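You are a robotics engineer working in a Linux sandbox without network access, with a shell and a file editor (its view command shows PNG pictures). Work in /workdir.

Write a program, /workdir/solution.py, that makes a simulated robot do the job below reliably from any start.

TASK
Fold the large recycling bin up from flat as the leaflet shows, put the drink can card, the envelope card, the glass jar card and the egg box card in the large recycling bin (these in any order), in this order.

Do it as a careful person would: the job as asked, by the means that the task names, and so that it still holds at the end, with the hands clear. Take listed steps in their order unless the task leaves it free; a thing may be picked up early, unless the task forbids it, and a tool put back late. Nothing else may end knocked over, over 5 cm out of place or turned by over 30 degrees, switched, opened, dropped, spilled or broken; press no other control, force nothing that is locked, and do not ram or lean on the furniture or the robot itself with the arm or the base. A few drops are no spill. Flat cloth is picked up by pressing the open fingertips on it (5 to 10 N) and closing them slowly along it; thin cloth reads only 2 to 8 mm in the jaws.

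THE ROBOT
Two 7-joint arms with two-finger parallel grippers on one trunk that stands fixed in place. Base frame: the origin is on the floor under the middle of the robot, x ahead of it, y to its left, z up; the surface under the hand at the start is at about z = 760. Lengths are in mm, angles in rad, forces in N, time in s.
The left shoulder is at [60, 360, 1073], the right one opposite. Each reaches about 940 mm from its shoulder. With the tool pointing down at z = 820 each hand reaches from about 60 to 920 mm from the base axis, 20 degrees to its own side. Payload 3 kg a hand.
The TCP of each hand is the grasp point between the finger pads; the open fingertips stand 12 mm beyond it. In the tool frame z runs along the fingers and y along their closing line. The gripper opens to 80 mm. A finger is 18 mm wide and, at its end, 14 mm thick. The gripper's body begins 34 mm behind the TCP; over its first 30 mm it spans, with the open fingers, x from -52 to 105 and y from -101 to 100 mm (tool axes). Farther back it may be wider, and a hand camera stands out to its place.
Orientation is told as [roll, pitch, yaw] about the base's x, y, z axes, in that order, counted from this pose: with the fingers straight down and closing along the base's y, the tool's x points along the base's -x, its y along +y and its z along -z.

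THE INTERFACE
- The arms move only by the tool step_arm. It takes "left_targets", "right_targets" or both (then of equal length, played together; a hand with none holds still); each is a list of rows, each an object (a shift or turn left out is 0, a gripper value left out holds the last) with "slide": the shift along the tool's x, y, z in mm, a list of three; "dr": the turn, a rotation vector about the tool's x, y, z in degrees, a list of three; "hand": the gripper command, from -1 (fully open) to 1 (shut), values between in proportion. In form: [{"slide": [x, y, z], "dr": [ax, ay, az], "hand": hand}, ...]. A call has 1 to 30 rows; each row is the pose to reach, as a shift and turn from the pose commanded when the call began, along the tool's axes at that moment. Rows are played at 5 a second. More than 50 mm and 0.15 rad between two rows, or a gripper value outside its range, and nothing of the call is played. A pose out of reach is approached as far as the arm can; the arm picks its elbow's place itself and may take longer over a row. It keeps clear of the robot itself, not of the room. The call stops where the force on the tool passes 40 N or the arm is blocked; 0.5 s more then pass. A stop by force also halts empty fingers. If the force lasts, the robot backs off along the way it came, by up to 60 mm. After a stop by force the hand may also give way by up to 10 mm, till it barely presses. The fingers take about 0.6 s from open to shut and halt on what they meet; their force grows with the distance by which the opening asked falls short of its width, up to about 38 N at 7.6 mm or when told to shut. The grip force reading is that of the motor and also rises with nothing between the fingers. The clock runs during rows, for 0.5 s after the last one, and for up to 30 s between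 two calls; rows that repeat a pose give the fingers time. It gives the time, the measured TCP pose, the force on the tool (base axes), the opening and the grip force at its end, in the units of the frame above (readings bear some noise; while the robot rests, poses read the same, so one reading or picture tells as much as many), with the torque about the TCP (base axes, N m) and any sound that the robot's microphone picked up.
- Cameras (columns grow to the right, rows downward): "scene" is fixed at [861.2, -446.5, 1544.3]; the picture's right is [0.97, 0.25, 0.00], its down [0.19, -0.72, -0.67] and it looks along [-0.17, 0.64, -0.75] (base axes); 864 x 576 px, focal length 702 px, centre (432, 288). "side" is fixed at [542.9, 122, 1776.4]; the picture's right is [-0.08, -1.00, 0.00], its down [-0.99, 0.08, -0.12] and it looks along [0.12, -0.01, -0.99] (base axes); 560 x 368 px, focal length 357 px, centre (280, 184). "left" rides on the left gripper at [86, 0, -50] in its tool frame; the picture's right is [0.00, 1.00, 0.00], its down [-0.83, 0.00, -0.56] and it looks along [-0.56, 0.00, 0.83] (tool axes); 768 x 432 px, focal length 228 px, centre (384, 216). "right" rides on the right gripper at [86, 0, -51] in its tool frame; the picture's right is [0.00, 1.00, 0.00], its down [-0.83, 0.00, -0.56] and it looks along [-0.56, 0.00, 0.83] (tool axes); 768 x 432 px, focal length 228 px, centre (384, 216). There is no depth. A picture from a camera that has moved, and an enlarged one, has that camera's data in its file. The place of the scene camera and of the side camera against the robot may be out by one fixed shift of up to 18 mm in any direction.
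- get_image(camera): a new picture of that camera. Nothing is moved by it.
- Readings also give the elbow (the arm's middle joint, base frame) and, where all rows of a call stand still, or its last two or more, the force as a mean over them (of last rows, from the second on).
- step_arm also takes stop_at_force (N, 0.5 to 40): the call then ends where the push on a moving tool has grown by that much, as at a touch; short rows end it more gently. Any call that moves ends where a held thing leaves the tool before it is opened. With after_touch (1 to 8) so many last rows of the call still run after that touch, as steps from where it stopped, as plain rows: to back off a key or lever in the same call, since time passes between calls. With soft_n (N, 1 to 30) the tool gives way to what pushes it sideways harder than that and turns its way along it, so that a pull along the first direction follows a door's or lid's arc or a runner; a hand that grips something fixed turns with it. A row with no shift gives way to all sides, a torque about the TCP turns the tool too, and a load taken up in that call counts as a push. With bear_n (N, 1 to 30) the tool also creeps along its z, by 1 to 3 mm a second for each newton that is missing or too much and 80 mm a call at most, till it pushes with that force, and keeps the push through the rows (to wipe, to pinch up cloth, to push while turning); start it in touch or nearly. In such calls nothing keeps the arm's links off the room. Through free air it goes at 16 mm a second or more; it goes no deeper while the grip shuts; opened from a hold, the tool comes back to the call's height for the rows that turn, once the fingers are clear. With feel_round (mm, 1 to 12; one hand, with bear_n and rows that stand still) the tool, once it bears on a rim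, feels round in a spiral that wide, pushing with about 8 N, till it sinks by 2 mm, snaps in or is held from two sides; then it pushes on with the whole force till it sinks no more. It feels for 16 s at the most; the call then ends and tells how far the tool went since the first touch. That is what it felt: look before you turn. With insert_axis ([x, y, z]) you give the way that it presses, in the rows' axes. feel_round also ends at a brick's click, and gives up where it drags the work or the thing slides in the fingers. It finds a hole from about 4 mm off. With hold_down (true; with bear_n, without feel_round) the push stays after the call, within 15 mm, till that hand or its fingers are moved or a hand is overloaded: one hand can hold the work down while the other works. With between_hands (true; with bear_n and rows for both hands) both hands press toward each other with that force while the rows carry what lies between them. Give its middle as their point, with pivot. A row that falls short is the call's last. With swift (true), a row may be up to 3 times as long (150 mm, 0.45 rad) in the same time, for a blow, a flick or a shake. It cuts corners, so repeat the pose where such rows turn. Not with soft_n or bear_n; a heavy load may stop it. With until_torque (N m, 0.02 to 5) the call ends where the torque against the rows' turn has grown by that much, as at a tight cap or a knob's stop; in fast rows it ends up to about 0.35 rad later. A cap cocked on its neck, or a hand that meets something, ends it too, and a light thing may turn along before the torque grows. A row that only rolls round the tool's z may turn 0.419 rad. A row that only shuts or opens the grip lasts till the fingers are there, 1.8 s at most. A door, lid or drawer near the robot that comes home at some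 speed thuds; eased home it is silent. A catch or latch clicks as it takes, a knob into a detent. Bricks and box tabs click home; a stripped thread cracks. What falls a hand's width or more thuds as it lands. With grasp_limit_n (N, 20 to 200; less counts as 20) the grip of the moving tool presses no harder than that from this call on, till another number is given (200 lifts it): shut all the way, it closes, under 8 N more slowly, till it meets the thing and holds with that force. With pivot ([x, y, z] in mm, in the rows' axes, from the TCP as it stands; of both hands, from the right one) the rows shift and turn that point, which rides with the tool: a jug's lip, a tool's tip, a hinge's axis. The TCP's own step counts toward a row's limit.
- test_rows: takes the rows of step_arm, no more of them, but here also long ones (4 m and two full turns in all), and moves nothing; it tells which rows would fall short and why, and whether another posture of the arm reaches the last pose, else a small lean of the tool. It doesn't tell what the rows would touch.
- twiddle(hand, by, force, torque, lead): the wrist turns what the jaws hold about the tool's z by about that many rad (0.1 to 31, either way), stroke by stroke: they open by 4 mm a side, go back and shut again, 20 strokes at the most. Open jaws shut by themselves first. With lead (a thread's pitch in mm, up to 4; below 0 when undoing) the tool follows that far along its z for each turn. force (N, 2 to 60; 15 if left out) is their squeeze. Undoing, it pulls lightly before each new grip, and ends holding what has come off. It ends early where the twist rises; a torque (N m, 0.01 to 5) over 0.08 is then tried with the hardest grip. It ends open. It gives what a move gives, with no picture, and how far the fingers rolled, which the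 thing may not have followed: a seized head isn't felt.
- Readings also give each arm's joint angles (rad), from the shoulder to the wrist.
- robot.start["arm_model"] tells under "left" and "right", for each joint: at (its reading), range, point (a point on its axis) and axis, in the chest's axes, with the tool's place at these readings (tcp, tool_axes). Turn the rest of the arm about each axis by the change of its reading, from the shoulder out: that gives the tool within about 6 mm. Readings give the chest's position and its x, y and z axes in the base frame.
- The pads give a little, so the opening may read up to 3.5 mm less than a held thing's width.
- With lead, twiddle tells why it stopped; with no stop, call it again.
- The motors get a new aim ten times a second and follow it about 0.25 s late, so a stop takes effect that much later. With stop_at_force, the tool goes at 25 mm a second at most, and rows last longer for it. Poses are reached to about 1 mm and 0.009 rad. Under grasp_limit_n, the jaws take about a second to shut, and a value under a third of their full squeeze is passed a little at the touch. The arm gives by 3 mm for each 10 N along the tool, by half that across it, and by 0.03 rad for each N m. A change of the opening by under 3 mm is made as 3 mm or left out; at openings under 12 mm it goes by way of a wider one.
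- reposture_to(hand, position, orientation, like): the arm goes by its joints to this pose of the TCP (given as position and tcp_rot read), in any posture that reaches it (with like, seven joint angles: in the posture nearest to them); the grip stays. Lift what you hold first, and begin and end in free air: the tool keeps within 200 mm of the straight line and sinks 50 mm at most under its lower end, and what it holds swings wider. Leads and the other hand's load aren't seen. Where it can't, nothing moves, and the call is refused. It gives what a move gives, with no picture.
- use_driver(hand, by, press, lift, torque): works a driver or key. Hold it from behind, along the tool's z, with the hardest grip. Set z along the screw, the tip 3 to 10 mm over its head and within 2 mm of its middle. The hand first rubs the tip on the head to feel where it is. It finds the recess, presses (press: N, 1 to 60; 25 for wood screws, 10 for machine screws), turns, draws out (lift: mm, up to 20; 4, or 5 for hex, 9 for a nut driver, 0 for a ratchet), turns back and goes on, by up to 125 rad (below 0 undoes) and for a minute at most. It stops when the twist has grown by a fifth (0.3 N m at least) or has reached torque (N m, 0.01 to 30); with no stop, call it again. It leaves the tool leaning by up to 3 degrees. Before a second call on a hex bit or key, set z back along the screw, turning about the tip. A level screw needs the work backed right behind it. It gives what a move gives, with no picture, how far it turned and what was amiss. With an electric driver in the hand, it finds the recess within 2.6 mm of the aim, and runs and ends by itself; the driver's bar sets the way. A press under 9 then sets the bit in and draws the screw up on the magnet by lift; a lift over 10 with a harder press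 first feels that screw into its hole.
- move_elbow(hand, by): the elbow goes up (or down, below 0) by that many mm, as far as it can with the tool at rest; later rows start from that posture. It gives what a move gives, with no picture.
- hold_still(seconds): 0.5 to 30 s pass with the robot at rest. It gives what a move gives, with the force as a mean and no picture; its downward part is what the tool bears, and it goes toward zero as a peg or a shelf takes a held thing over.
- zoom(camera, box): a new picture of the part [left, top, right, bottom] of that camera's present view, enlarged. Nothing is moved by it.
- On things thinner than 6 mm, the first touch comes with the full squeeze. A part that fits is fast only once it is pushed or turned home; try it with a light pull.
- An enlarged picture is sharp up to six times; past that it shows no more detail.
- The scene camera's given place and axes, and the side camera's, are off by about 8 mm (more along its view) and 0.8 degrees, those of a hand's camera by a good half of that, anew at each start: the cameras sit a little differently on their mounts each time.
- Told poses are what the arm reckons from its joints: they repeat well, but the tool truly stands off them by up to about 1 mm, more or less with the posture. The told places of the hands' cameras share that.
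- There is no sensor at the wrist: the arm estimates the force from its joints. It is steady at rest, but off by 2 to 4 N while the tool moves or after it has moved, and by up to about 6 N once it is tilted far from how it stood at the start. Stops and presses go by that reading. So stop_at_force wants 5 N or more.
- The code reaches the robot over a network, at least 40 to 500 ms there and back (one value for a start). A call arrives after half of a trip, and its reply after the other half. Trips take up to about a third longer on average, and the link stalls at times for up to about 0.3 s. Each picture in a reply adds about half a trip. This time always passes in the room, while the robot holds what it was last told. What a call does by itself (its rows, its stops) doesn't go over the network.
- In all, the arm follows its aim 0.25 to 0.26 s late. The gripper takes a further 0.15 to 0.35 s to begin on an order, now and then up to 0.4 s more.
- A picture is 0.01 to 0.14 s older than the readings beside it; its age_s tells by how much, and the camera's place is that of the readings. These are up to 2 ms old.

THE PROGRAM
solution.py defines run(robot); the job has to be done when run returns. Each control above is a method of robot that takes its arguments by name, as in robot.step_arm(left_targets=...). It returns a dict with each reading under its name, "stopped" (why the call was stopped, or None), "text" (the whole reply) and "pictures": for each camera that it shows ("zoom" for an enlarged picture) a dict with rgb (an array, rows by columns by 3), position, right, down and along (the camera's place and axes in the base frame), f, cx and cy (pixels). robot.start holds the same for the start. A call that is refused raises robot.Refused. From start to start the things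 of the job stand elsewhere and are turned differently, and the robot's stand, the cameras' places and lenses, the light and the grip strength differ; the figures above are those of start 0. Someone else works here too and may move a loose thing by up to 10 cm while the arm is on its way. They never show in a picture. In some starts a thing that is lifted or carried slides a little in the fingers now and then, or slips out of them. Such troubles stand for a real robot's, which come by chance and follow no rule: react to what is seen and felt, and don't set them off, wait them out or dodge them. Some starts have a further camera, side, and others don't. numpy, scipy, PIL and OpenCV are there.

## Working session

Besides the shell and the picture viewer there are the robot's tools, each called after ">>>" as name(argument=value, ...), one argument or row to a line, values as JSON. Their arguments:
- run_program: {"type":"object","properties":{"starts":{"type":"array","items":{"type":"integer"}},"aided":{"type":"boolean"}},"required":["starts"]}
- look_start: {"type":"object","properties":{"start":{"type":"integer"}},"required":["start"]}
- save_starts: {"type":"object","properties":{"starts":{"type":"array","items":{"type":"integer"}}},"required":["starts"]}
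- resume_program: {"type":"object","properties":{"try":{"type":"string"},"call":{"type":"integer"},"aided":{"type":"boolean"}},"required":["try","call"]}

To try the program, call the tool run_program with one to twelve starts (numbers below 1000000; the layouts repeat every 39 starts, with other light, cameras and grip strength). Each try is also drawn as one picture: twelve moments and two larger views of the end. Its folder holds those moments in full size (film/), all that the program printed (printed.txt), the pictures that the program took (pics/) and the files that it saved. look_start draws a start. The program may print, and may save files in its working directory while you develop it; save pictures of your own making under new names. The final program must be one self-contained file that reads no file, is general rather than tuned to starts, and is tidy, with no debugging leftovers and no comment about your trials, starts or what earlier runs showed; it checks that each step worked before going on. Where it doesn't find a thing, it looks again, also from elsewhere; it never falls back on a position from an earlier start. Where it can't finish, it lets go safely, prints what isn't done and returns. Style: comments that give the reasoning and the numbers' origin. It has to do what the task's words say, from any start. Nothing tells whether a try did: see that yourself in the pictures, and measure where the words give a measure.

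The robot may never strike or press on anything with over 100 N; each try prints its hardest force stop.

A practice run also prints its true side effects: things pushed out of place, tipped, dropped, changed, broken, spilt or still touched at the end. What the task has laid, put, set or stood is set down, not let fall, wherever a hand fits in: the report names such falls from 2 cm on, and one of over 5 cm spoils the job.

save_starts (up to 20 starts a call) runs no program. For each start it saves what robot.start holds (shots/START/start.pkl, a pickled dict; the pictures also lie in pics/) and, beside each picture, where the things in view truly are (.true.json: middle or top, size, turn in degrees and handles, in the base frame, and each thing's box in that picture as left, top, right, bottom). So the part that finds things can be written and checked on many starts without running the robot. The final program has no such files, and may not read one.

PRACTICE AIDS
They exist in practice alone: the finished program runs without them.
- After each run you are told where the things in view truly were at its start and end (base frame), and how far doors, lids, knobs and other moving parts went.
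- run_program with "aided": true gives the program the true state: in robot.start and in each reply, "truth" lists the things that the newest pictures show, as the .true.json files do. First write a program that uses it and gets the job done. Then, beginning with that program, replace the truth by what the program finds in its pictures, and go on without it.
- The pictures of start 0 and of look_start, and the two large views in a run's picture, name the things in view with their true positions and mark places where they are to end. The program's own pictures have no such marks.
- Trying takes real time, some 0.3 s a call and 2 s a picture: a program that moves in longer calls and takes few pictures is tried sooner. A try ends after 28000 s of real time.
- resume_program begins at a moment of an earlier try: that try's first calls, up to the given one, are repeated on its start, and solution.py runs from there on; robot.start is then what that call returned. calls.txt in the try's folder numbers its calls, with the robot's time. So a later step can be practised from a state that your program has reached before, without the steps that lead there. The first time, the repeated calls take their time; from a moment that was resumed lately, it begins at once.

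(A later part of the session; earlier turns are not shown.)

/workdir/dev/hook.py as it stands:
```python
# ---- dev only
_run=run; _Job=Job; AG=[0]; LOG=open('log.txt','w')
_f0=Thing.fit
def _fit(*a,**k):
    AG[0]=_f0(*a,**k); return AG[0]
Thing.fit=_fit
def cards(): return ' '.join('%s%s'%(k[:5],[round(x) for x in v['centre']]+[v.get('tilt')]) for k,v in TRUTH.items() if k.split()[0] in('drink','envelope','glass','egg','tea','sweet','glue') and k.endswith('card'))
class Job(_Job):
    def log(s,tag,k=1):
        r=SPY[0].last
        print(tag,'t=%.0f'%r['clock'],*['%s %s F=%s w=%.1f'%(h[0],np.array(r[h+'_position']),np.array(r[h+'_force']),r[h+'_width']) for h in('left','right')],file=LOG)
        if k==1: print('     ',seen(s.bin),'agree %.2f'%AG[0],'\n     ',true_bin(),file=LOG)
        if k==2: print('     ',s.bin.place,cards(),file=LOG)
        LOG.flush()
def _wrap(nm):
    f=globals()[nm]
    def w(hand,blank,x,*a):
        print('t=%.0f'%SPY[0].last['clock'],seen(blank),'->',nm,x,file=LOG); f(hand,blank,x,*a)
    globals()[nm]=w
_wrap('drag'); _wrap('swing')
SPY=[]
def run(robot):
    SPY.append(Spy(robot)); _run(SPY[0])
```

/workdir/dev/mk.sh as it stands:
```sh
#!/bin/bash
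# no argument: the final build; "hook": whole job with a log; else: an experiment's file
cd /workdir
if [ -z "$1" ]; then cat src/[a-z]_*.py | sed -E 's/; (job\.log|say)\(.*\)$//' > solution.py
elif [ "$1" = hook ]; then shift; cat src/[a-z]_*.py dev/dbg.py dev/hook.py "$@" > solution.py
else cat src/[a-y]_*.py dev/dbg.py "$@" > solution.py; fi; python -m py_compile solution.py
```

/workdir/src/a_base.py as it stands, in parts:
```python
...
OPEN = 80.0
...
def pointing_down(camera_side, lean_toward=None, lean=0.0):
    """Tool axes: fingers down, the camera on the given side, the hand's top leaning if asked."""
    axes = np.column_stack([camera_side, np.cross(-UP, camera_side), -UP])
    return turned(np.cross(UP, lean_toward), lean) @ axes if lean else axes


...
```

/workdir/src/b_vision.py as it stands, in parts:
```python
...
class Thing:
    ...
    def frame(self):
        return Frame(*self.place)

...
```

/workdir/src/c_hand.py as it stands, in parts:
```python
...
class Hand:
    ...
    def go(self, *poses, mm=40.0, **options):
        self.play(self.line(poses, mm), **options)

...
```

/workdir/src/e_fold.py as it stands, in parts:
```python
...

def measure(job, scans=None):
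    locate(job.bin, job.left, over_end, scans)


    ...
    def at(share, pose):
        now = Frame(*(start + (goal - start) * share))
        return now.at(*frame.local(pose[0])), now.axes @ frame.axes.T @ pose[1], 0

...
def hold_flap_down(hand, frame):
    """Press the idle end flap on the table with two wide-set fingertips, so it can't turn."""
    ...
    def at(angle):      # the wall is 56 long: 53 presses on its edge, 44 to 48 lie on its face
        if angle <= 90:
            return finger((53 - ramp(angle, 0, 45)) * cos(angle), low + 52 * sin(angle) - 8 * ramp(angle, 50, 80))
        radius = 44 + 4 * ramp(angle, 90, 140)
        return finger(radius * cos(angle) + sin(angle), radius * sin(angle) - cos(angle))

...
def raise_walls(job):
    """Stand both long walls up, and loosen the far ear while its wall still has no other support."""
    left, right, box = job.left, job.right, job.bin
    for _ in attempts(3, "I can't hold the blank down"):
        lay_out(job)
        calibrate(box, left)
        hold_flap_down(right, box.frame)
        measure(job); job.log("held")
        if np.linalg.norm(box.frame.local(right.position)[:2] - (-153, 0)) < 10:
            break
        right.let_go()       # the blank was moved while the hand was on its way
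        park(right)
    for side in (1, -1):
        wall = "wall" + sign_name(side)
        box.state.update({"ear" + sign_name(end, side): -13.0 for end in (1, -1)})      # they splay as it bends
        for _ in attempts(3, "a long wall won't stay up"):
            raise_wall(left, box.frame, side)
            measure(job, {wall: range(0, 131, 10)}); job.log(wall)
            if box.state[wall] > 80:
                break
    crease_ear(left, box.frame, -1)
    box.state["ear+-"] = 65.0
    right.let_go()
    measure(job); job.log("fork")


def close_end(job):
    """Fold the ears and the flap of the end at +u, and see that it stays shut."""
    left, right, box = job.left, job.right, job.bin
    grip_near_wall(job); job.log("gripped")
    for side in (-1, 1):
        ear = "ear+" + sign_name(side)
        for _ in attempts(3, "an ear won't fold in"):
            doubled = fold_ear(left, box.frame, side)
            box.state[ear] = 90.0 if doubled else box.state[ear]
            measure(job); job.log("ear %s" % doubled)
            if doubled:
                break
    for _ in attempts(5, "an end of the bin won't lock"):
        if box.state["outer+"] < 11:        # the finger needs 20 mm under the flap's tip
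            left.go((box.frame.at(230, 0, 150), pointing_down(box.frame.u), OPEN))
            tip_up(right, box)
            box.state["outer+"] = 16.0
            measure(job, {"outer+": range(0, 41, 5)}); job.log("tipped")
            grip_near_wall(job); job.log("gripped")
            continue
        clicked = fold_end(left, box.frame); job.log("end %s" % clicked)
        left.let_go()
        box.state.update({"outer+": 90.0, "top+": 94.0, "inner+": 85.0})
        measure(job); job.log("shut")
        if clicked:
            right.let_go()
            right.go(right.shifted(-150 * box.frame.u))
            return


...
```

```bash
cd /workdir; python - <<'EOF'
p='src/e_fold.py'; s=open(p).read()
s=s.replace('''def measure(job, scans=None):''','''def stand_back(job):
    """Take the left hand out of the right one's way."""
    job.left.go((job.bin.frame.at(230, 0, 150), pointing_down(job.bin.frame.u), OPEN))


def measure(job, scans=None):''')
s=s.replace('''            left.go((box.frame.at(230, 0, 150), pointing_down(box.frame.u), OPEN))
''','''            stand_back(job)
''').replace('''        hold_flap_down(right, box.frame)
''','''        stand_back(job)
        hold_flap_down(right, box.frame)
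''')
open(p,'w').write(s)
EOF
dev/mk.sh hook; cat > dev/lg.sh <<'EOF'
#!/bin/bash
# short view of a run's log: events only
cd /workdir; for d in runs/$1*; do echo "== $d"; grep -v '^      ' $d/log.txt | grep -v "held thing left.*the commanded pose i" | sed -E 's/ l \[.* r \[/ r [/; s/ F=\[[^]]*\]//' | cut -c1-${2:-150} | awk '/^  \[(t=|STOP)/ {printf "\n%s\n",$0; next} {sub(/ r \[.*/,""); printf "%s; ",$0} END {print ""}'; cat $d/printed.txt | tail -3; done; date
EOF
chmod +x dev/lg.sh
```

```text
(no output)
```

>>> run_program(
  starts=[16,11,0,5],
  aided=true,
)

```text
start 16: the program ran to its end; ended at 392 s after 206 calls; force stops 0; side effects: none; picture: runs/048_start16/film.png
truly, at the start (base frame, mm): large recycling bin middle [722.0, 261.0, 761.0], turned -29.0 degrees; drink can card middle [680.0, 16.0, 786.0], turned -100.0 degrees; large recycling bin top [724.0, 264.0, 762.0], turned -29.0 degrees; envelope card middle [664.0, -74.0, 786.0], turned -100.0 degrees; glass jar card middle [731.0, -16.0, 786.0], turned -100.0 degrees; egg box card middle [716.0, -106.0, 786.0], turned -100.0 degrees; sweet wrapper card middle [656.0, -120.0, 786.0], turned -100.0 degrees; large recycling bin left front ear middle [600.0, 239.0, 761.0], turned to -0.0 degrees (shut 90.0, open 0.0); large recycling bin left inner wall middle [577.0, 341.0, 761.0], turned to 0.0 degrees (shut 90.0, open 0.0); glue tube card middle [723.0, -61.0, 786.0], turned -100.0 degrees; large recycling bin left wall top middle [604.0, 327.0, 761.0], turned to -0.0 degrees (shut 90.0, open 0.0); large recycling bin left outer wall middle [630.0, 312.0, 761.0], turned to -0.0 degrees (shut 90.0, open 0.0); card holder middle [696.0, -56.0, 769.0], turned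 -100.0 degrees; tea bag card middle [672.0, -29.0, 786.0], turned -100.0 degrees; large recycling bin front wall middle [683.0, 191.0, 761.0], turned to -0.0 degrees (shut 90.0, open 0.0); large recycling bin left back ear middle [676.0, 375.0, 761.0], turned to -0.0 degrees (shut 90.0, open 0.0)
truly, at the end (base frame, mm): large recycling bin middle [648.0, 159.0, 761.0], turned 90.0 degrees; drink can card middle [658.0, 161.0, 777.0], turned -1.0 degrees; large recycling bin top [644.0, 159.0, 762.0], turned 90.0 degrees; envelope card middle [664.0, -74.0, 786.0], turned -100.0 degrees; glass jar card middle [731.0, -16.0, 786.0], turned -100.0 degrees; egg box card middle [716.0, -106.0, 786.0], turned -100.0 degrees
truly, parts that move: large recycling bin left front ear turns from 90 (shut) to 0 (open) degrees: -0 at the start, -27.5 to 172.1 on the way, 89.4 at the end; large recycling bin left inner wall turns from 90 (shut) to 0 (open) degrees: 0 at the start, 0 to 108.3 on the way, 86.9 at the end; large recycling bin left wall top turns from 90 (shut) to 0 (open) degrees: -0 at the start, -0 to 103.4 on the way, 92.3 at the end; large recycling bin left outer wall turns from 90 (shut) to 0 (open) degrees: -0 at the start, -0 to 90.4 on the way, 89.5 at the end; large recycling bin front wall turns from 90 (shut) to 0 (open) degrees: -0 at the start, -0 to 153.3 on the way, 90.2 at the end; large recycling bin left back ear turns from 90 (shut) to 0 (open) degrees: -0 at the start, -28.6 to 172.1 on the way, 89.4 at the end; large recycling bin back wall turns from 90 (shut) to 0 (open) degrees: -0 at the start, -0 to 154 on the way, 90.2 at the end; large recycling bin right front ear turns from 90 (shut) to 0 (open) degrees: 0 at the start, -27.5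 to 172.1 on the way, 89.4 at the end
Not done: the right hand fell short

start 11: the program ran to its end; ended at 104 s after 57 calls; force stops 0; side effects: none; picture: runs/048_start11/film.png
truly, at the start (base frame, mm): large recycling bin middle [520.0, 258.0, 761.0], turned 78.0 degrees; drink can card middle [619.0, -52.0, 786.0], turned 88.0 degrees; large recycling bin top [516.0, 259.0, 762.0], turned 78.0 degrees; envelope card middle [622.0, 40.0, 786.0], turned 88.0 degrees; glass jar card middle [564.0, -27.0, 786.0], turned 88.0 degrees; egg box card middle [567.0, 65.0, 786.0], turned 88.0 degrees; large recycling bin right front ear middle [616.0, 335.0, 761.0], turned to -0.0 degrees (shut 90.0, open 0.0); large recycling bin right wall top middle [548.0, 390.0, 761.0], turned to -0.0 degrees (shut 90.0, open 0.0); large recycling bin right outer wall middle [542.0, 360.0, 761.0], turned to 0.0 degrees (shut 90.0, open 0.0); large recycling bin right inner wall middle [555.0, 420.0, 761.0], turned to -0.0 degrees (shut 90.0, open 0.0); large recycling bin right back ear middle [464.0, 368.0, 761.0], turned to -0.0 degrees (shut 90.0, open 0.0); large recycling bin front wall middle [598.0, 241.0, 761.0], turned to -0.0 degrees (shut 90.0, open 0.0); tea bag card middle [621.0, -6.0, 786.0], turned 88.0 degrees; glue tube card middle [566.0, 19.0, 786.0], turned 88.0 degrees; banana peel card middle [745.0, 325.0, 762.0], turned -59.0 degrees; large recycling bin back wall middle [442.0, 275.0, 761.0], turned to -0.0 degrees (shut 90.0, open 0.0)
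truly, at the end (base frame, mm): large recycling bin middle [462.0, 372.0, 761.0], turned 89.0 degrees; drink can card middle [619.0, -52.0, 786.0], turned 88.0 degrees; large recycling bin top [458.0, 372.0, 762.0], turned 89.0 degrees; envelope card middle [622.0, 40.0, 786.0], turned 88.0 degrees; glass jar card middle [564.0, -27.0, 786.0], turned 88.0 degrees; egg box card middle [567.0, 65.0, 786.0], turned 88.0 degrees; large recycling bin right back ear middle [386.0, 470.0, 761.0], turned to 0.1 degrees (shut 90.0, open 0.0); large recycling bin right wall top middle [465.0, 507.0, 761.0], turned to -0.0 degrees (shut 90.0, open 0.0); large recycling bin right inner wall middle [466.0, 538.0, 761.0], turned to 0.0 degrees (shut 90.0, open 0.0); large recycling bin right outer wall middle [464.0, 477.0, 761.0], turned to 0.0 degrees (shut 90.0, open 0.0); large recycling bin back wall middle [382.0, 374.0, 761.0], turned to 0.2 degrees (shut 90.0, open 0.0); large recycling bin right front ear middle [542.0, 466.0, 761.0], turned to 0.1 degrees (shut 90.0, open 0.0); large recycling bin front wall middle [542.0, 370.0, 761.0], turned to 0.1 degrees (shut 90.0, open 0.0); large recycling bin left back ear middle [382.0, 278.0, 761.0], turned to 0.1 degrees (shut 90.0, open 0.0); large recycling bin left outer wall middle [459.0, 268.0, 761.0], turned to 0.0 degrees (shut 90.0, open 0.0); large recycling bin left wall top middle [459.0, 237.0, 761.0], turned to -0.9 degrees (shut 90.0, open 0.0)
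truly, parts that move: large recycling bin right front ear turns from 90 (shut) to 0 (open) degrees: -0 at the start, -0 to 0.1 on the way, 0.1 at the end; large recycling bin right wall top turns from 90 (shut) to 0 (open) degrees: -0 at the start, -0 to -0 on the way, -0 at the end; large recycling bin right outer wall turns from 90 (shut) to 0 (open) degrees: 0 at the start, 0 to 0 on the way, 0 at the end; large recycling bin right inner wall turns from 90 (shut) to 0 (open) degrees: -0 at the start, -0 to -0 on the way, 0 at the end; large recycling bin right back ear turns from 90 (shut) to 0 (open) degrees: -0 at the start, -0 to 0.1 on the way, 0.1 at the end; large recycling bin front wall turns from 90 (shut) to 0 (open) degrees: -0 at the start, -0 to 0.2 on the way, 0.1 at the end; large recycling bin back wall turns from 90 (shut) to 0 (open) degrees: -0 at the start, -0 to 0.2 on the way, 0.2 at the end; large recycling bin left front ear turns from 90 (shut) to 0 (open) degrees: -0 at the start, -0 to 0.1 on the way, 0.1 at the end
Not done: a long wall won't stay up

start 0: the program ran to its end; ended at 555 s after 263 calls; force stops 0; side effects: none; picture: runs/048_start0/film.png
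truly, at the start (base frame, mm): large recycling bin middle [644.0, 284.0, 761.0], turned 23.0 degrees; drink can card middle [608.0, -171.0, 786.0], turned 82.0 degrees; large recycling bin top [642.0, 288.0, 762.0], turned 23.0 degrees; envelope card middle [621.0, -80.0, 786.0], turned 82.0 degrees; glass jar card middle [555.0, -141.0, 786.0], turned 82.0 degrees; egg box card middle [568.0, -49.0, 786.0], turned 82.0 degrees; large recycling bin left back ear middle [526.0, 318.0, 761.0], turned to 0.0 degrees (shut 90.0, open 0.0); large recycling bin left outer wall middle [548.0, 243.0, 761.0], turned to 0.0 degrees (shut 90.0, open 0.0); large recycling bin left wall top middle [519.0, 231.0, 761.0], turned to 0.0 degrees (shut 90.0, open 0.0); large recycling bin back wall middle [613.0, 357.0, 761.0], turned to 0.0 degrees (shut 90.0, open 0.0); large recycling bin left inner wall middle [491.0, 220.0, 761.0], turned to 0.0 degrees (shut 90.0, open 0.0); large recycling bin left front ear middle [586.0, 175.0, 761.0], turned to -0.0 degrees (shut 90.0, open 0.0); large recycling bin front wall middle [675.0, 211.0, 761.0], turned to 0.0 degrees (shut 90.0, open 0.0); large recycling bin right back ear middle [702.0, 393.0, 761.0], turned to -0.0 degrees (shut 90.0, open 0.0); large recycling bin right outer wall middle [740.0, 324.0, 761.0], turned to 0.0 degrees (shut 90.0, open 0.0); tea bag card middle [614.0, -126.0, 786.0], turned 82.0 degrees
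truly, at the end (base frame, mm): 
truly, parts that move: large recycling bin left back ear turns from 90 (shut) to 0 (open) degrees: 0 at the start, -27.5 to 172.1 on the way, 89.4 at the end; large recycling bin left outer wall turns from 90 (shut) to 0 (open) degrees: 0 at the start, -0.1 to 90.4 on the way, 89.5 at the end; large recycling bin left wall top turns from 90 (shut) to 0 (open) degrees: 0 at the start, -1 to 103.2 on the way, 95.4 at the end; large recycling bin back wall turns from 90 (shut) to 0 (open) degrees: 0 at the start, 0 to 153.6 on the way, 89.4 at the end; large recycling bin left inner wall turns from 90 (shut) to 0 (open) degrees: 0 at the start, 0 to 106.2 on the way, 83.8 at the end; large recycling bin left front ear turns from 90 (shut) to 0 (open) degrees: -0 at the start, -30 to 172.1 on the way, 89.4 at the end; large recycling bin front wall turns from 90 (shut) to 0 (open) degrees: 0 at the start, 0 to 154.3 on the way, 89.9 at the end; large recycling bin right back ear turns from 90 (shut) to 0 (open) degrees: -0 at the start, -27.5 to 172.1 on the way, 89.4 at the end

start 5: the program ran to its end; ended at 453 s after 229 calls; force stops 0; side effects: none; picture: runs/048_start5/film.png
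truly, at the start (base frame, mm): large recycling bin middle [752.0, 119.0, 761.0], turned -80.0 degrees; drink can card middle [637.0, -321.0, 786.0], turned 7.0 degrees; large recycling bin top [756.0, 120.0, 762.0], turned -80.0 degrees; envelope card middle [728.0, -310.0, 786.0], turned 7.0 degrees; glass jar card middle [653.0, -262.0, 786.0], turned 7.0 degrees; egg box card middle [744.0, -252.0, 786.0], turned 7.0 degrees; large recycling bin left front ear middle [659.0, 199.0, 761.0], turned to -0.0 degrees (shut 90.0, open 0.0); large recycling bin front wall middle [674.0, 105.0, 761.0], turned to -0.0 degrees (shut 90.0, open 0.0); tea bag card middle [682.0, -315.0, 786.0], turned 7.0 degrees; large recycling bin left outer wall middle [734.0, 222.0, 761.0], turned to 0.0 degrees (shut 90.0, open 0.0); large recycling bin left wall top middle [728.0, 252.0, 761.0], turned to -0.0 degrees (shut 90.0, open 0.0); glue tube card middle [699.0, -257.0, 786.0], turned 7.0 degrees; large recycling bin right front ear middle [692.0, 11.0, 761.0], turned to -0.0 degrees (shut 90.0, open 0.0); large recycling bin left inner wall middle [723.0, 282.0, 761.0], turned to -0.0 degrees (shut 90.0, open 0.0); card holder middle [702.0, -285.0, 769.0], turned 7.0 degrees; sweet wrapper card middle [774.0, -305.0, 786.0], turned 7.0 degrees
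truly, at the end (base frame, mm): large recycling bin middle [650.0, 110.0, 761.0], turned 90.0 degrees; drink can card middle [667.0, 136.0, 763.0], turned 179.0 degrees; large recycling bin top [646.0, 110.0, 762.0], turned 90.0 degrees; envelope card middle [665.0, 81.0, 763.0], turned 180.0 degrees; glass jar card middle [629.0, 138.0, 763.0], turned 180.0 degrees; egg box card middle [630.0, 82.0, 763.0], turned 180.0 degrees
truly, parts that move: large recycling bin left front ear turns from 90 (shut) to 0 (open) degrees: -0 at the start, -27.8 to 172 on the way, 89.4 at the end; large recycling bin front wall turns from 90 (shut) to 0 (open) degrees: -0 at the start, -0 to 153.8 on the way, 90.4 at the end; large recycling bin left outer wall turns from 90 (shut) to 0 (open) degrees: 0 at the start, 0 to 90.4 on the way, 89.5 at the end; large recycling bin left wall top turns from 90 (shut) to 0 (open) degrees: -0 at the start, -0 to 103.2 on the way, 90 at the end; large recycling bin right front ear turns from 90 (shut) to 0 (open) degrees: -0 at the start, -27.8 to 172 on the way, 89.5 at the end; large recycling bin left inner wall turns from 90 (shut) to 0 (open) degrees: -0 at the start, -0 to 105.3 on the way, 89.2 at the end; large recycling bin left back ear turns from 90 (shut) to 0 (open) degrees: 0 at the start, -27.5 to 172 on the way, 89.4 at the end; large recycling bin right outer wall turns from 90 (shut) to 0 (open) degrees: 0 at the start, -0.1 to 90.4 on the way, 89.5 at the end
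```

```bash
cd /workdir; dev/lg.sh 048 170; grep -A1 '^laid' runs/048_start0/log.txt | tail -2 | cut -c1-250
```

```text
== runs/048_start0
survey 430 751 t=13; t=13 x=643.4 y=284.6 yaw=23.3 -> drag [-120.1   -0.     0. ]; t=27 x=566.0 y=283.4 yaw=21.8 -> drag [-49.8  -0.    0. ]; t=37 x=532.6 y=282.8 yaw=21.7 -> swing 50.0; t=53 x=478.7 y=316.1 yaw=69.5 -> drag [ 90.4 -86.1   0. ]; t=66 x=529.1 y=272.0 yaw=70.2 -> swing 19.82452741747889; held t=103; wall+ t=129; wall- t=154; fork t=172; gripped t=179; ear True t=193; ear True t=207; tipped t=219; gripped t=226; tipped t=238; gripped t=243;   [heard click t=266]; end True t=266; shut t=273; turned t=300; gripped t=308; ear True t=322; ear True t=336; tipped t=347; gripped t=352;   [heard click t=374]; end True t=374; shut t=381; brought t=406; share 0.00 share 0.00 share 0.00 share 0.00 share 0.00 share 0.00 share 0.00 share 0.17 share 0.02 share 0.18 share 0.00 share 0.17 share 0.00 share 0.16 taken True t=449; laid True 1.77 t=464; taken True t=476; laid True 2.26 t=492; taken True t=504; laid True 4.04 t=519; taken True t=532; laid True 4.74 t=547; 
== runs/048_start11
survey 378 702 t=12; t=12 x=519.8 y=258.8 yaw=78.0 -> drag [-47.9 122.1   0. ]; t=24 x=484.6 y=360.5 yaw=74.9 -> swing 15.126711851417113; t=35 x=464.1 y=357.7 yaw=89.0 -> drag [-5.  16.9  0. ]; held t=66; 
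  [t=70 left hand out of reach, approached as far as the arm can: row 8 (row 8: the arm would meet the other arm; short by 19.0 mm and 0.0 rad)]
wall+ t=76; 
  [t=80 left hand out of reach, approached as far as the arm can: row 8 (row 8: the arm would meet the other arm; short by 25.0 mm and 0.0 rad)]
wall+ t=85; 
  [t=89 left hand out of reach, approached as far as the arm can: row 8 (row 8: the arm would meet the other arm; short by 19.0 mm and 0.0 rad)]

  [t=92 left hand out of reach, approached as far as the arm can: row 1 (row 1: joint 4 at its end (1 is at the shoulder); short by 25.0 mm and 0.0 rad)]
wall+ t=95; 
Not done: a long wall won't stay up
== runs/048_start16
survey 580 900 t=11; t=11 x=722.0 y=261.3 yaw=150.1 -> drag [-45.8   0.    0. ]; t=21 x=683.0 y=262.3 yaw=150.3 -> drag [ -3.2 101.    0. ]; t=31 x=686.3 y=351.6 yaw=150.1 -> swing -50.0; t=45 x=627.6 y=328.8 yaw=103.0 -> drag [ 58.9 -20.1   0. ]; t=54 x=664.8 y=313.7 yaw=103.1 -> swing -13.079291485338572; t=64 x=646.6 y=316.1 yaw=89.6 -> drag [ 24.  -10.9   0. ]; held t=94; wall+ t=118; wall- t=142; fork t=158; gripped t=164; ear True t=176; ear True t=188; tipped t=197; gripped t=201;   [heard click t=221]; end True t=221; shut t=227; turned t=250; gripped t=256; ear True t=268; ear True t=280; tipped t=288; gripped t=292;   [heard click t=313]; end True t=313; shut t=319; brought t=343; share 0.19 share 0.02 share 0.17 share 0.00 share 0.20 share 0.00 share 0.17 taken True t=373; 
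Not done: the right hand fell short
== runs/048_start5
survey 579 899 t=12; t=12 x=751.2 y=119.2 yaw=100.0 -> drag [-84.3  70.3   0. ]; held t=48; wall+ t=72; wall- t=95; fork t=112; gripped t=118; ear True t=130; ear True t=143; tipped t=152; gripped t=156;   [heard click t=176]; end True t=178; shut t=184; turned t=208; gripped t=215; ear True t=227; ear True t=240; tipped t=250; gripped t=255;   [heard click t=274]; end True t=275; shut t=282; brought t=305; share 0.00 share 0.00 share 0.01 share 0.01 share 0.00 share 0.00 share 0.00 share 0.20 share 0.02 share 0.19 share 0.00 share 0.18 share 0.00 share 0.17 taken True t=342; laid True 1.23 t=357; taken True t=371; laid True 2.14 t=386; taken True t=400; laid True 3.39 t=416; taken True t=430; laid True 4.34 t=446; 
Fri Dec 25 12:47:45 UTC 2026
laid True 4.74 t=547 l [ 370.4  519.8 1039.7] F=[-0.2  0.4 -0.6] w=79.8 r [457.  251.3 882.7] F=[3.6 1.1 1. ] w=26.3
      [501.4 251.2  89.8] drink[520, 277, 763, 180] envel[520, 223, 763, 0] glass[483, 278, 763, 180] egg b[484, 241, 777, 90]
```

```bash
cd /workdir; grep -A2 '^tipped' runs/048_start0/log.txt | grep -o -e 'outer+=[0-9.]*' -e '[rl]ow=[0-9]*' | tr '\n' ' '; echo; for s in 5 16; do grep -A2 '^tipped' runs/048_start$s/log.txt | grep -o -e 'outer+=[0-9.]*' -e '[rl]ow=[0-9]*' | tr '\n' ' '; echo; done; grep -h -o 'agree [0-9.]*' runs/048_*/log.txt | sort | head -5 | tr '\n' ' '; tail -32 runs/048_start0/calls.txt | tr '\n' ';'; ls runs/048_start11/film; python - <<'EOF'
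import cv2,glob,numpy as np
fs=sorted(glob.glob('/workdir/runs/048_start11/film/*'))
ims=[cv2.resize(cv2.imread(f),(720,480)) for f in fs[7:11]]
cv2.imwrite('/workdir/dev/t.png',np.vstack([np.hstack(ims[:2]),np.hstack(ims[2:])]))
EOF
```

```text
outer+=4.0 row=3 outer+=15.6 outer+=15.5 row=90 
outer+=15.2 outer+=15.3 low=90 
outer+=15.2 outer+=15.2 low=90 
agree 0.70 agree 0.70 agree 0.72 agree 0.72 agree 0.72 232 498.1 s step_arm;233 500.2 s step_arm;234 501.9 s step_arm;235 503.1 s step_arm;236 504.3 s step_arm;237 508.0 s step_arm;238 508.3 s get_image;239 509.8 s step_arm;240 511.0 s step_arm;241 514.7 s step_arm;242 516.9 s step_arm;243 518.1 s step_arm;244 519.4 s step_arm;245 519.8 s get_image;246 523.8 s step_arm;247 524.2 s get_image;248 526.3 s step_arm;249 528.4 s step_arm;250 530.0 s step_arm;251 531.2 s step_arm;252 532.4 s step_arm;253 536.1 s step_arm;254 536.4 s get_image;255 537.8 s step_arm;256 539.0 s step_arm;257 542.7 s step_arm;258 544.9 s step_arm;259 546.1 s step_arm;260 547.4 s step_arm;261 547.7 s get_image;262 554.0 s step_arm;263 555.2 s step_arm;00_0s.png
01_12s.png
02_18s.png
03_29s.png
04_35s.png
05_48s.png
06_54s.png
07_66s.png
08_72s.png
09_85s.png
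10_91s.png
11_104s.png
```

View /workdir/dev/t.png

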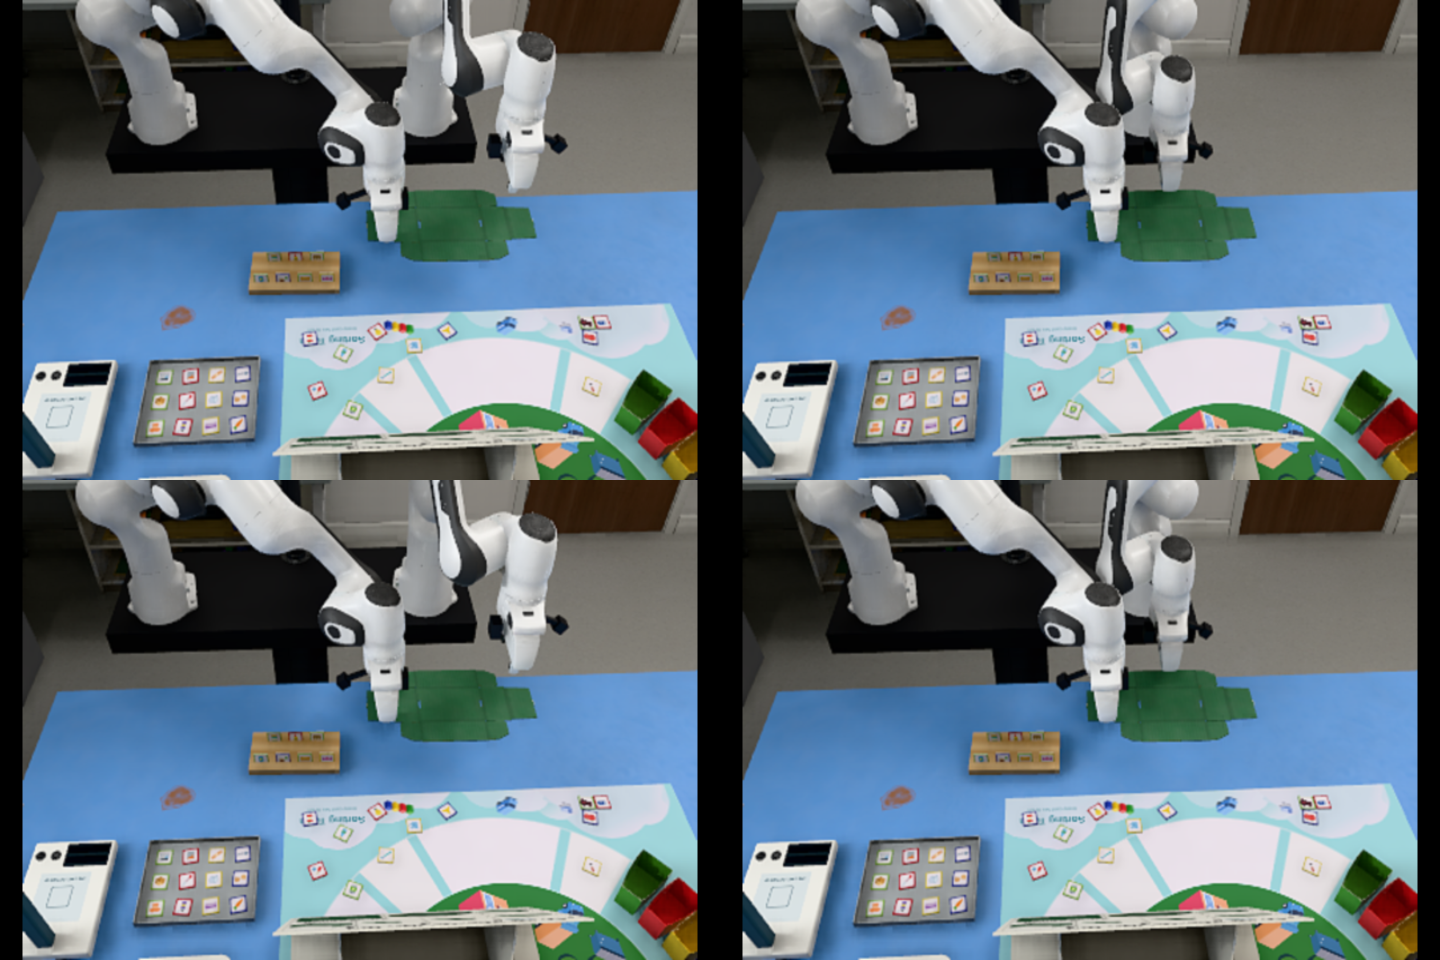

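```bash
cd /workdir; ls; ls src dev runs | head -120; wc -l src/*; cat dev/mk.sh; cat dev/lg.sh
```

```text
__pycache__
dev
pics
runs
shots
solution.py
src
start0
dev:
dbg.py
e1.py
e10.py
e11.py
e12.py
e13.py
e14.py
e15.py
e16.py
e17.py
e18.py
e19.py
e2.py
e20.py
e21.py
e22.py
e23.py
e24.py
e25.py
e26.py
e27.py
e28.py
e29.py
e3.py
e4.py
e5.py
e6.py
e7.py
e8.py
e9.py
geom.py
hook.py
last.sh
lasts.sh
lay.json
lay.py
leaf.png
left0.png
left1.png
left2.png
lg.sh
lib.py
mk.sh
pic.py
right0.png
right1.png
right2.png
scene0.png
scene1.png
scene2.png
sheet.py
side0.png
side1.png
side2.png
summ.py
t.png
t1.py
t2.py
t3.py
top0.png
top1.png
topdown.py
v.py
zs.py

runs:
003_start1
004_start12
005_start12
006_start12
007_start12
008_start12
009_start12
010_start12
011_start12
012_start12
013_start12
014_start12
015_start12
016_start12
017_start12
018_start12
019_start17
020_start17
021_start17
022_start17
023_start17
024_start17
025_start17
026_start17
027_start17
028_start17
029_start17
030_start17
031_start17
032_start17
033_start17
034_start17
035_start17
036_start17
037_start17
038_start17
039_start17
040_start17
041_start17
042_start17
043_start11
043_start16
043_start7
044_start17
045_start2
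045_start27
045_start6
045_start8
046_start16
046_start17
047_start0
047_start11
047_start16
   99 src/a_base.py
  278 src/b_vision.py
  147 src/c_hand.py
  183 src/d_place.py
  268 src/e_fold.py
  114 src/f_cards.py
   29 src/z_main.py
 1118 total
#!/bin/bash
# no argument: the final build; "hook": whole job with a log; else: an experiment's file
cd /workdir
if [ -z "$1" ]; then cat src/[a-z]_*.py | sed -E 's/; (job\.log|say)\(.*\)$//' > solution.py
elif [ "$1" = hook ]; then shift; cat src/[a-z]_*.py dev/dbg.py dev/hook.py "$@" > solution.py
else cat src/[a-y]_*.py dev/dbg.py "$@" > solution.py; fi; python -m py_compile solution.py
#!/bin/bash
# short view of a run's log: events only
cd /workdir; for d in runs/$1*; do echo "== $d"; grep -v '^      ' $d/log.txt | grep -v "held thing left.*the commanded pose i" | sed -E 's/ l \[.* r \[/ r [/; s/ F=\[[^]]*\]//' | cut -c1-${2:-150} | awk '/^  \[(t=|STOP)/ {printf "\n%s\n",$0; next} {sub(/ r \[.*/,""); printf "%s; ",$0} END {print ""}'; cat $d/printed.txt | tail -3; done; date
```

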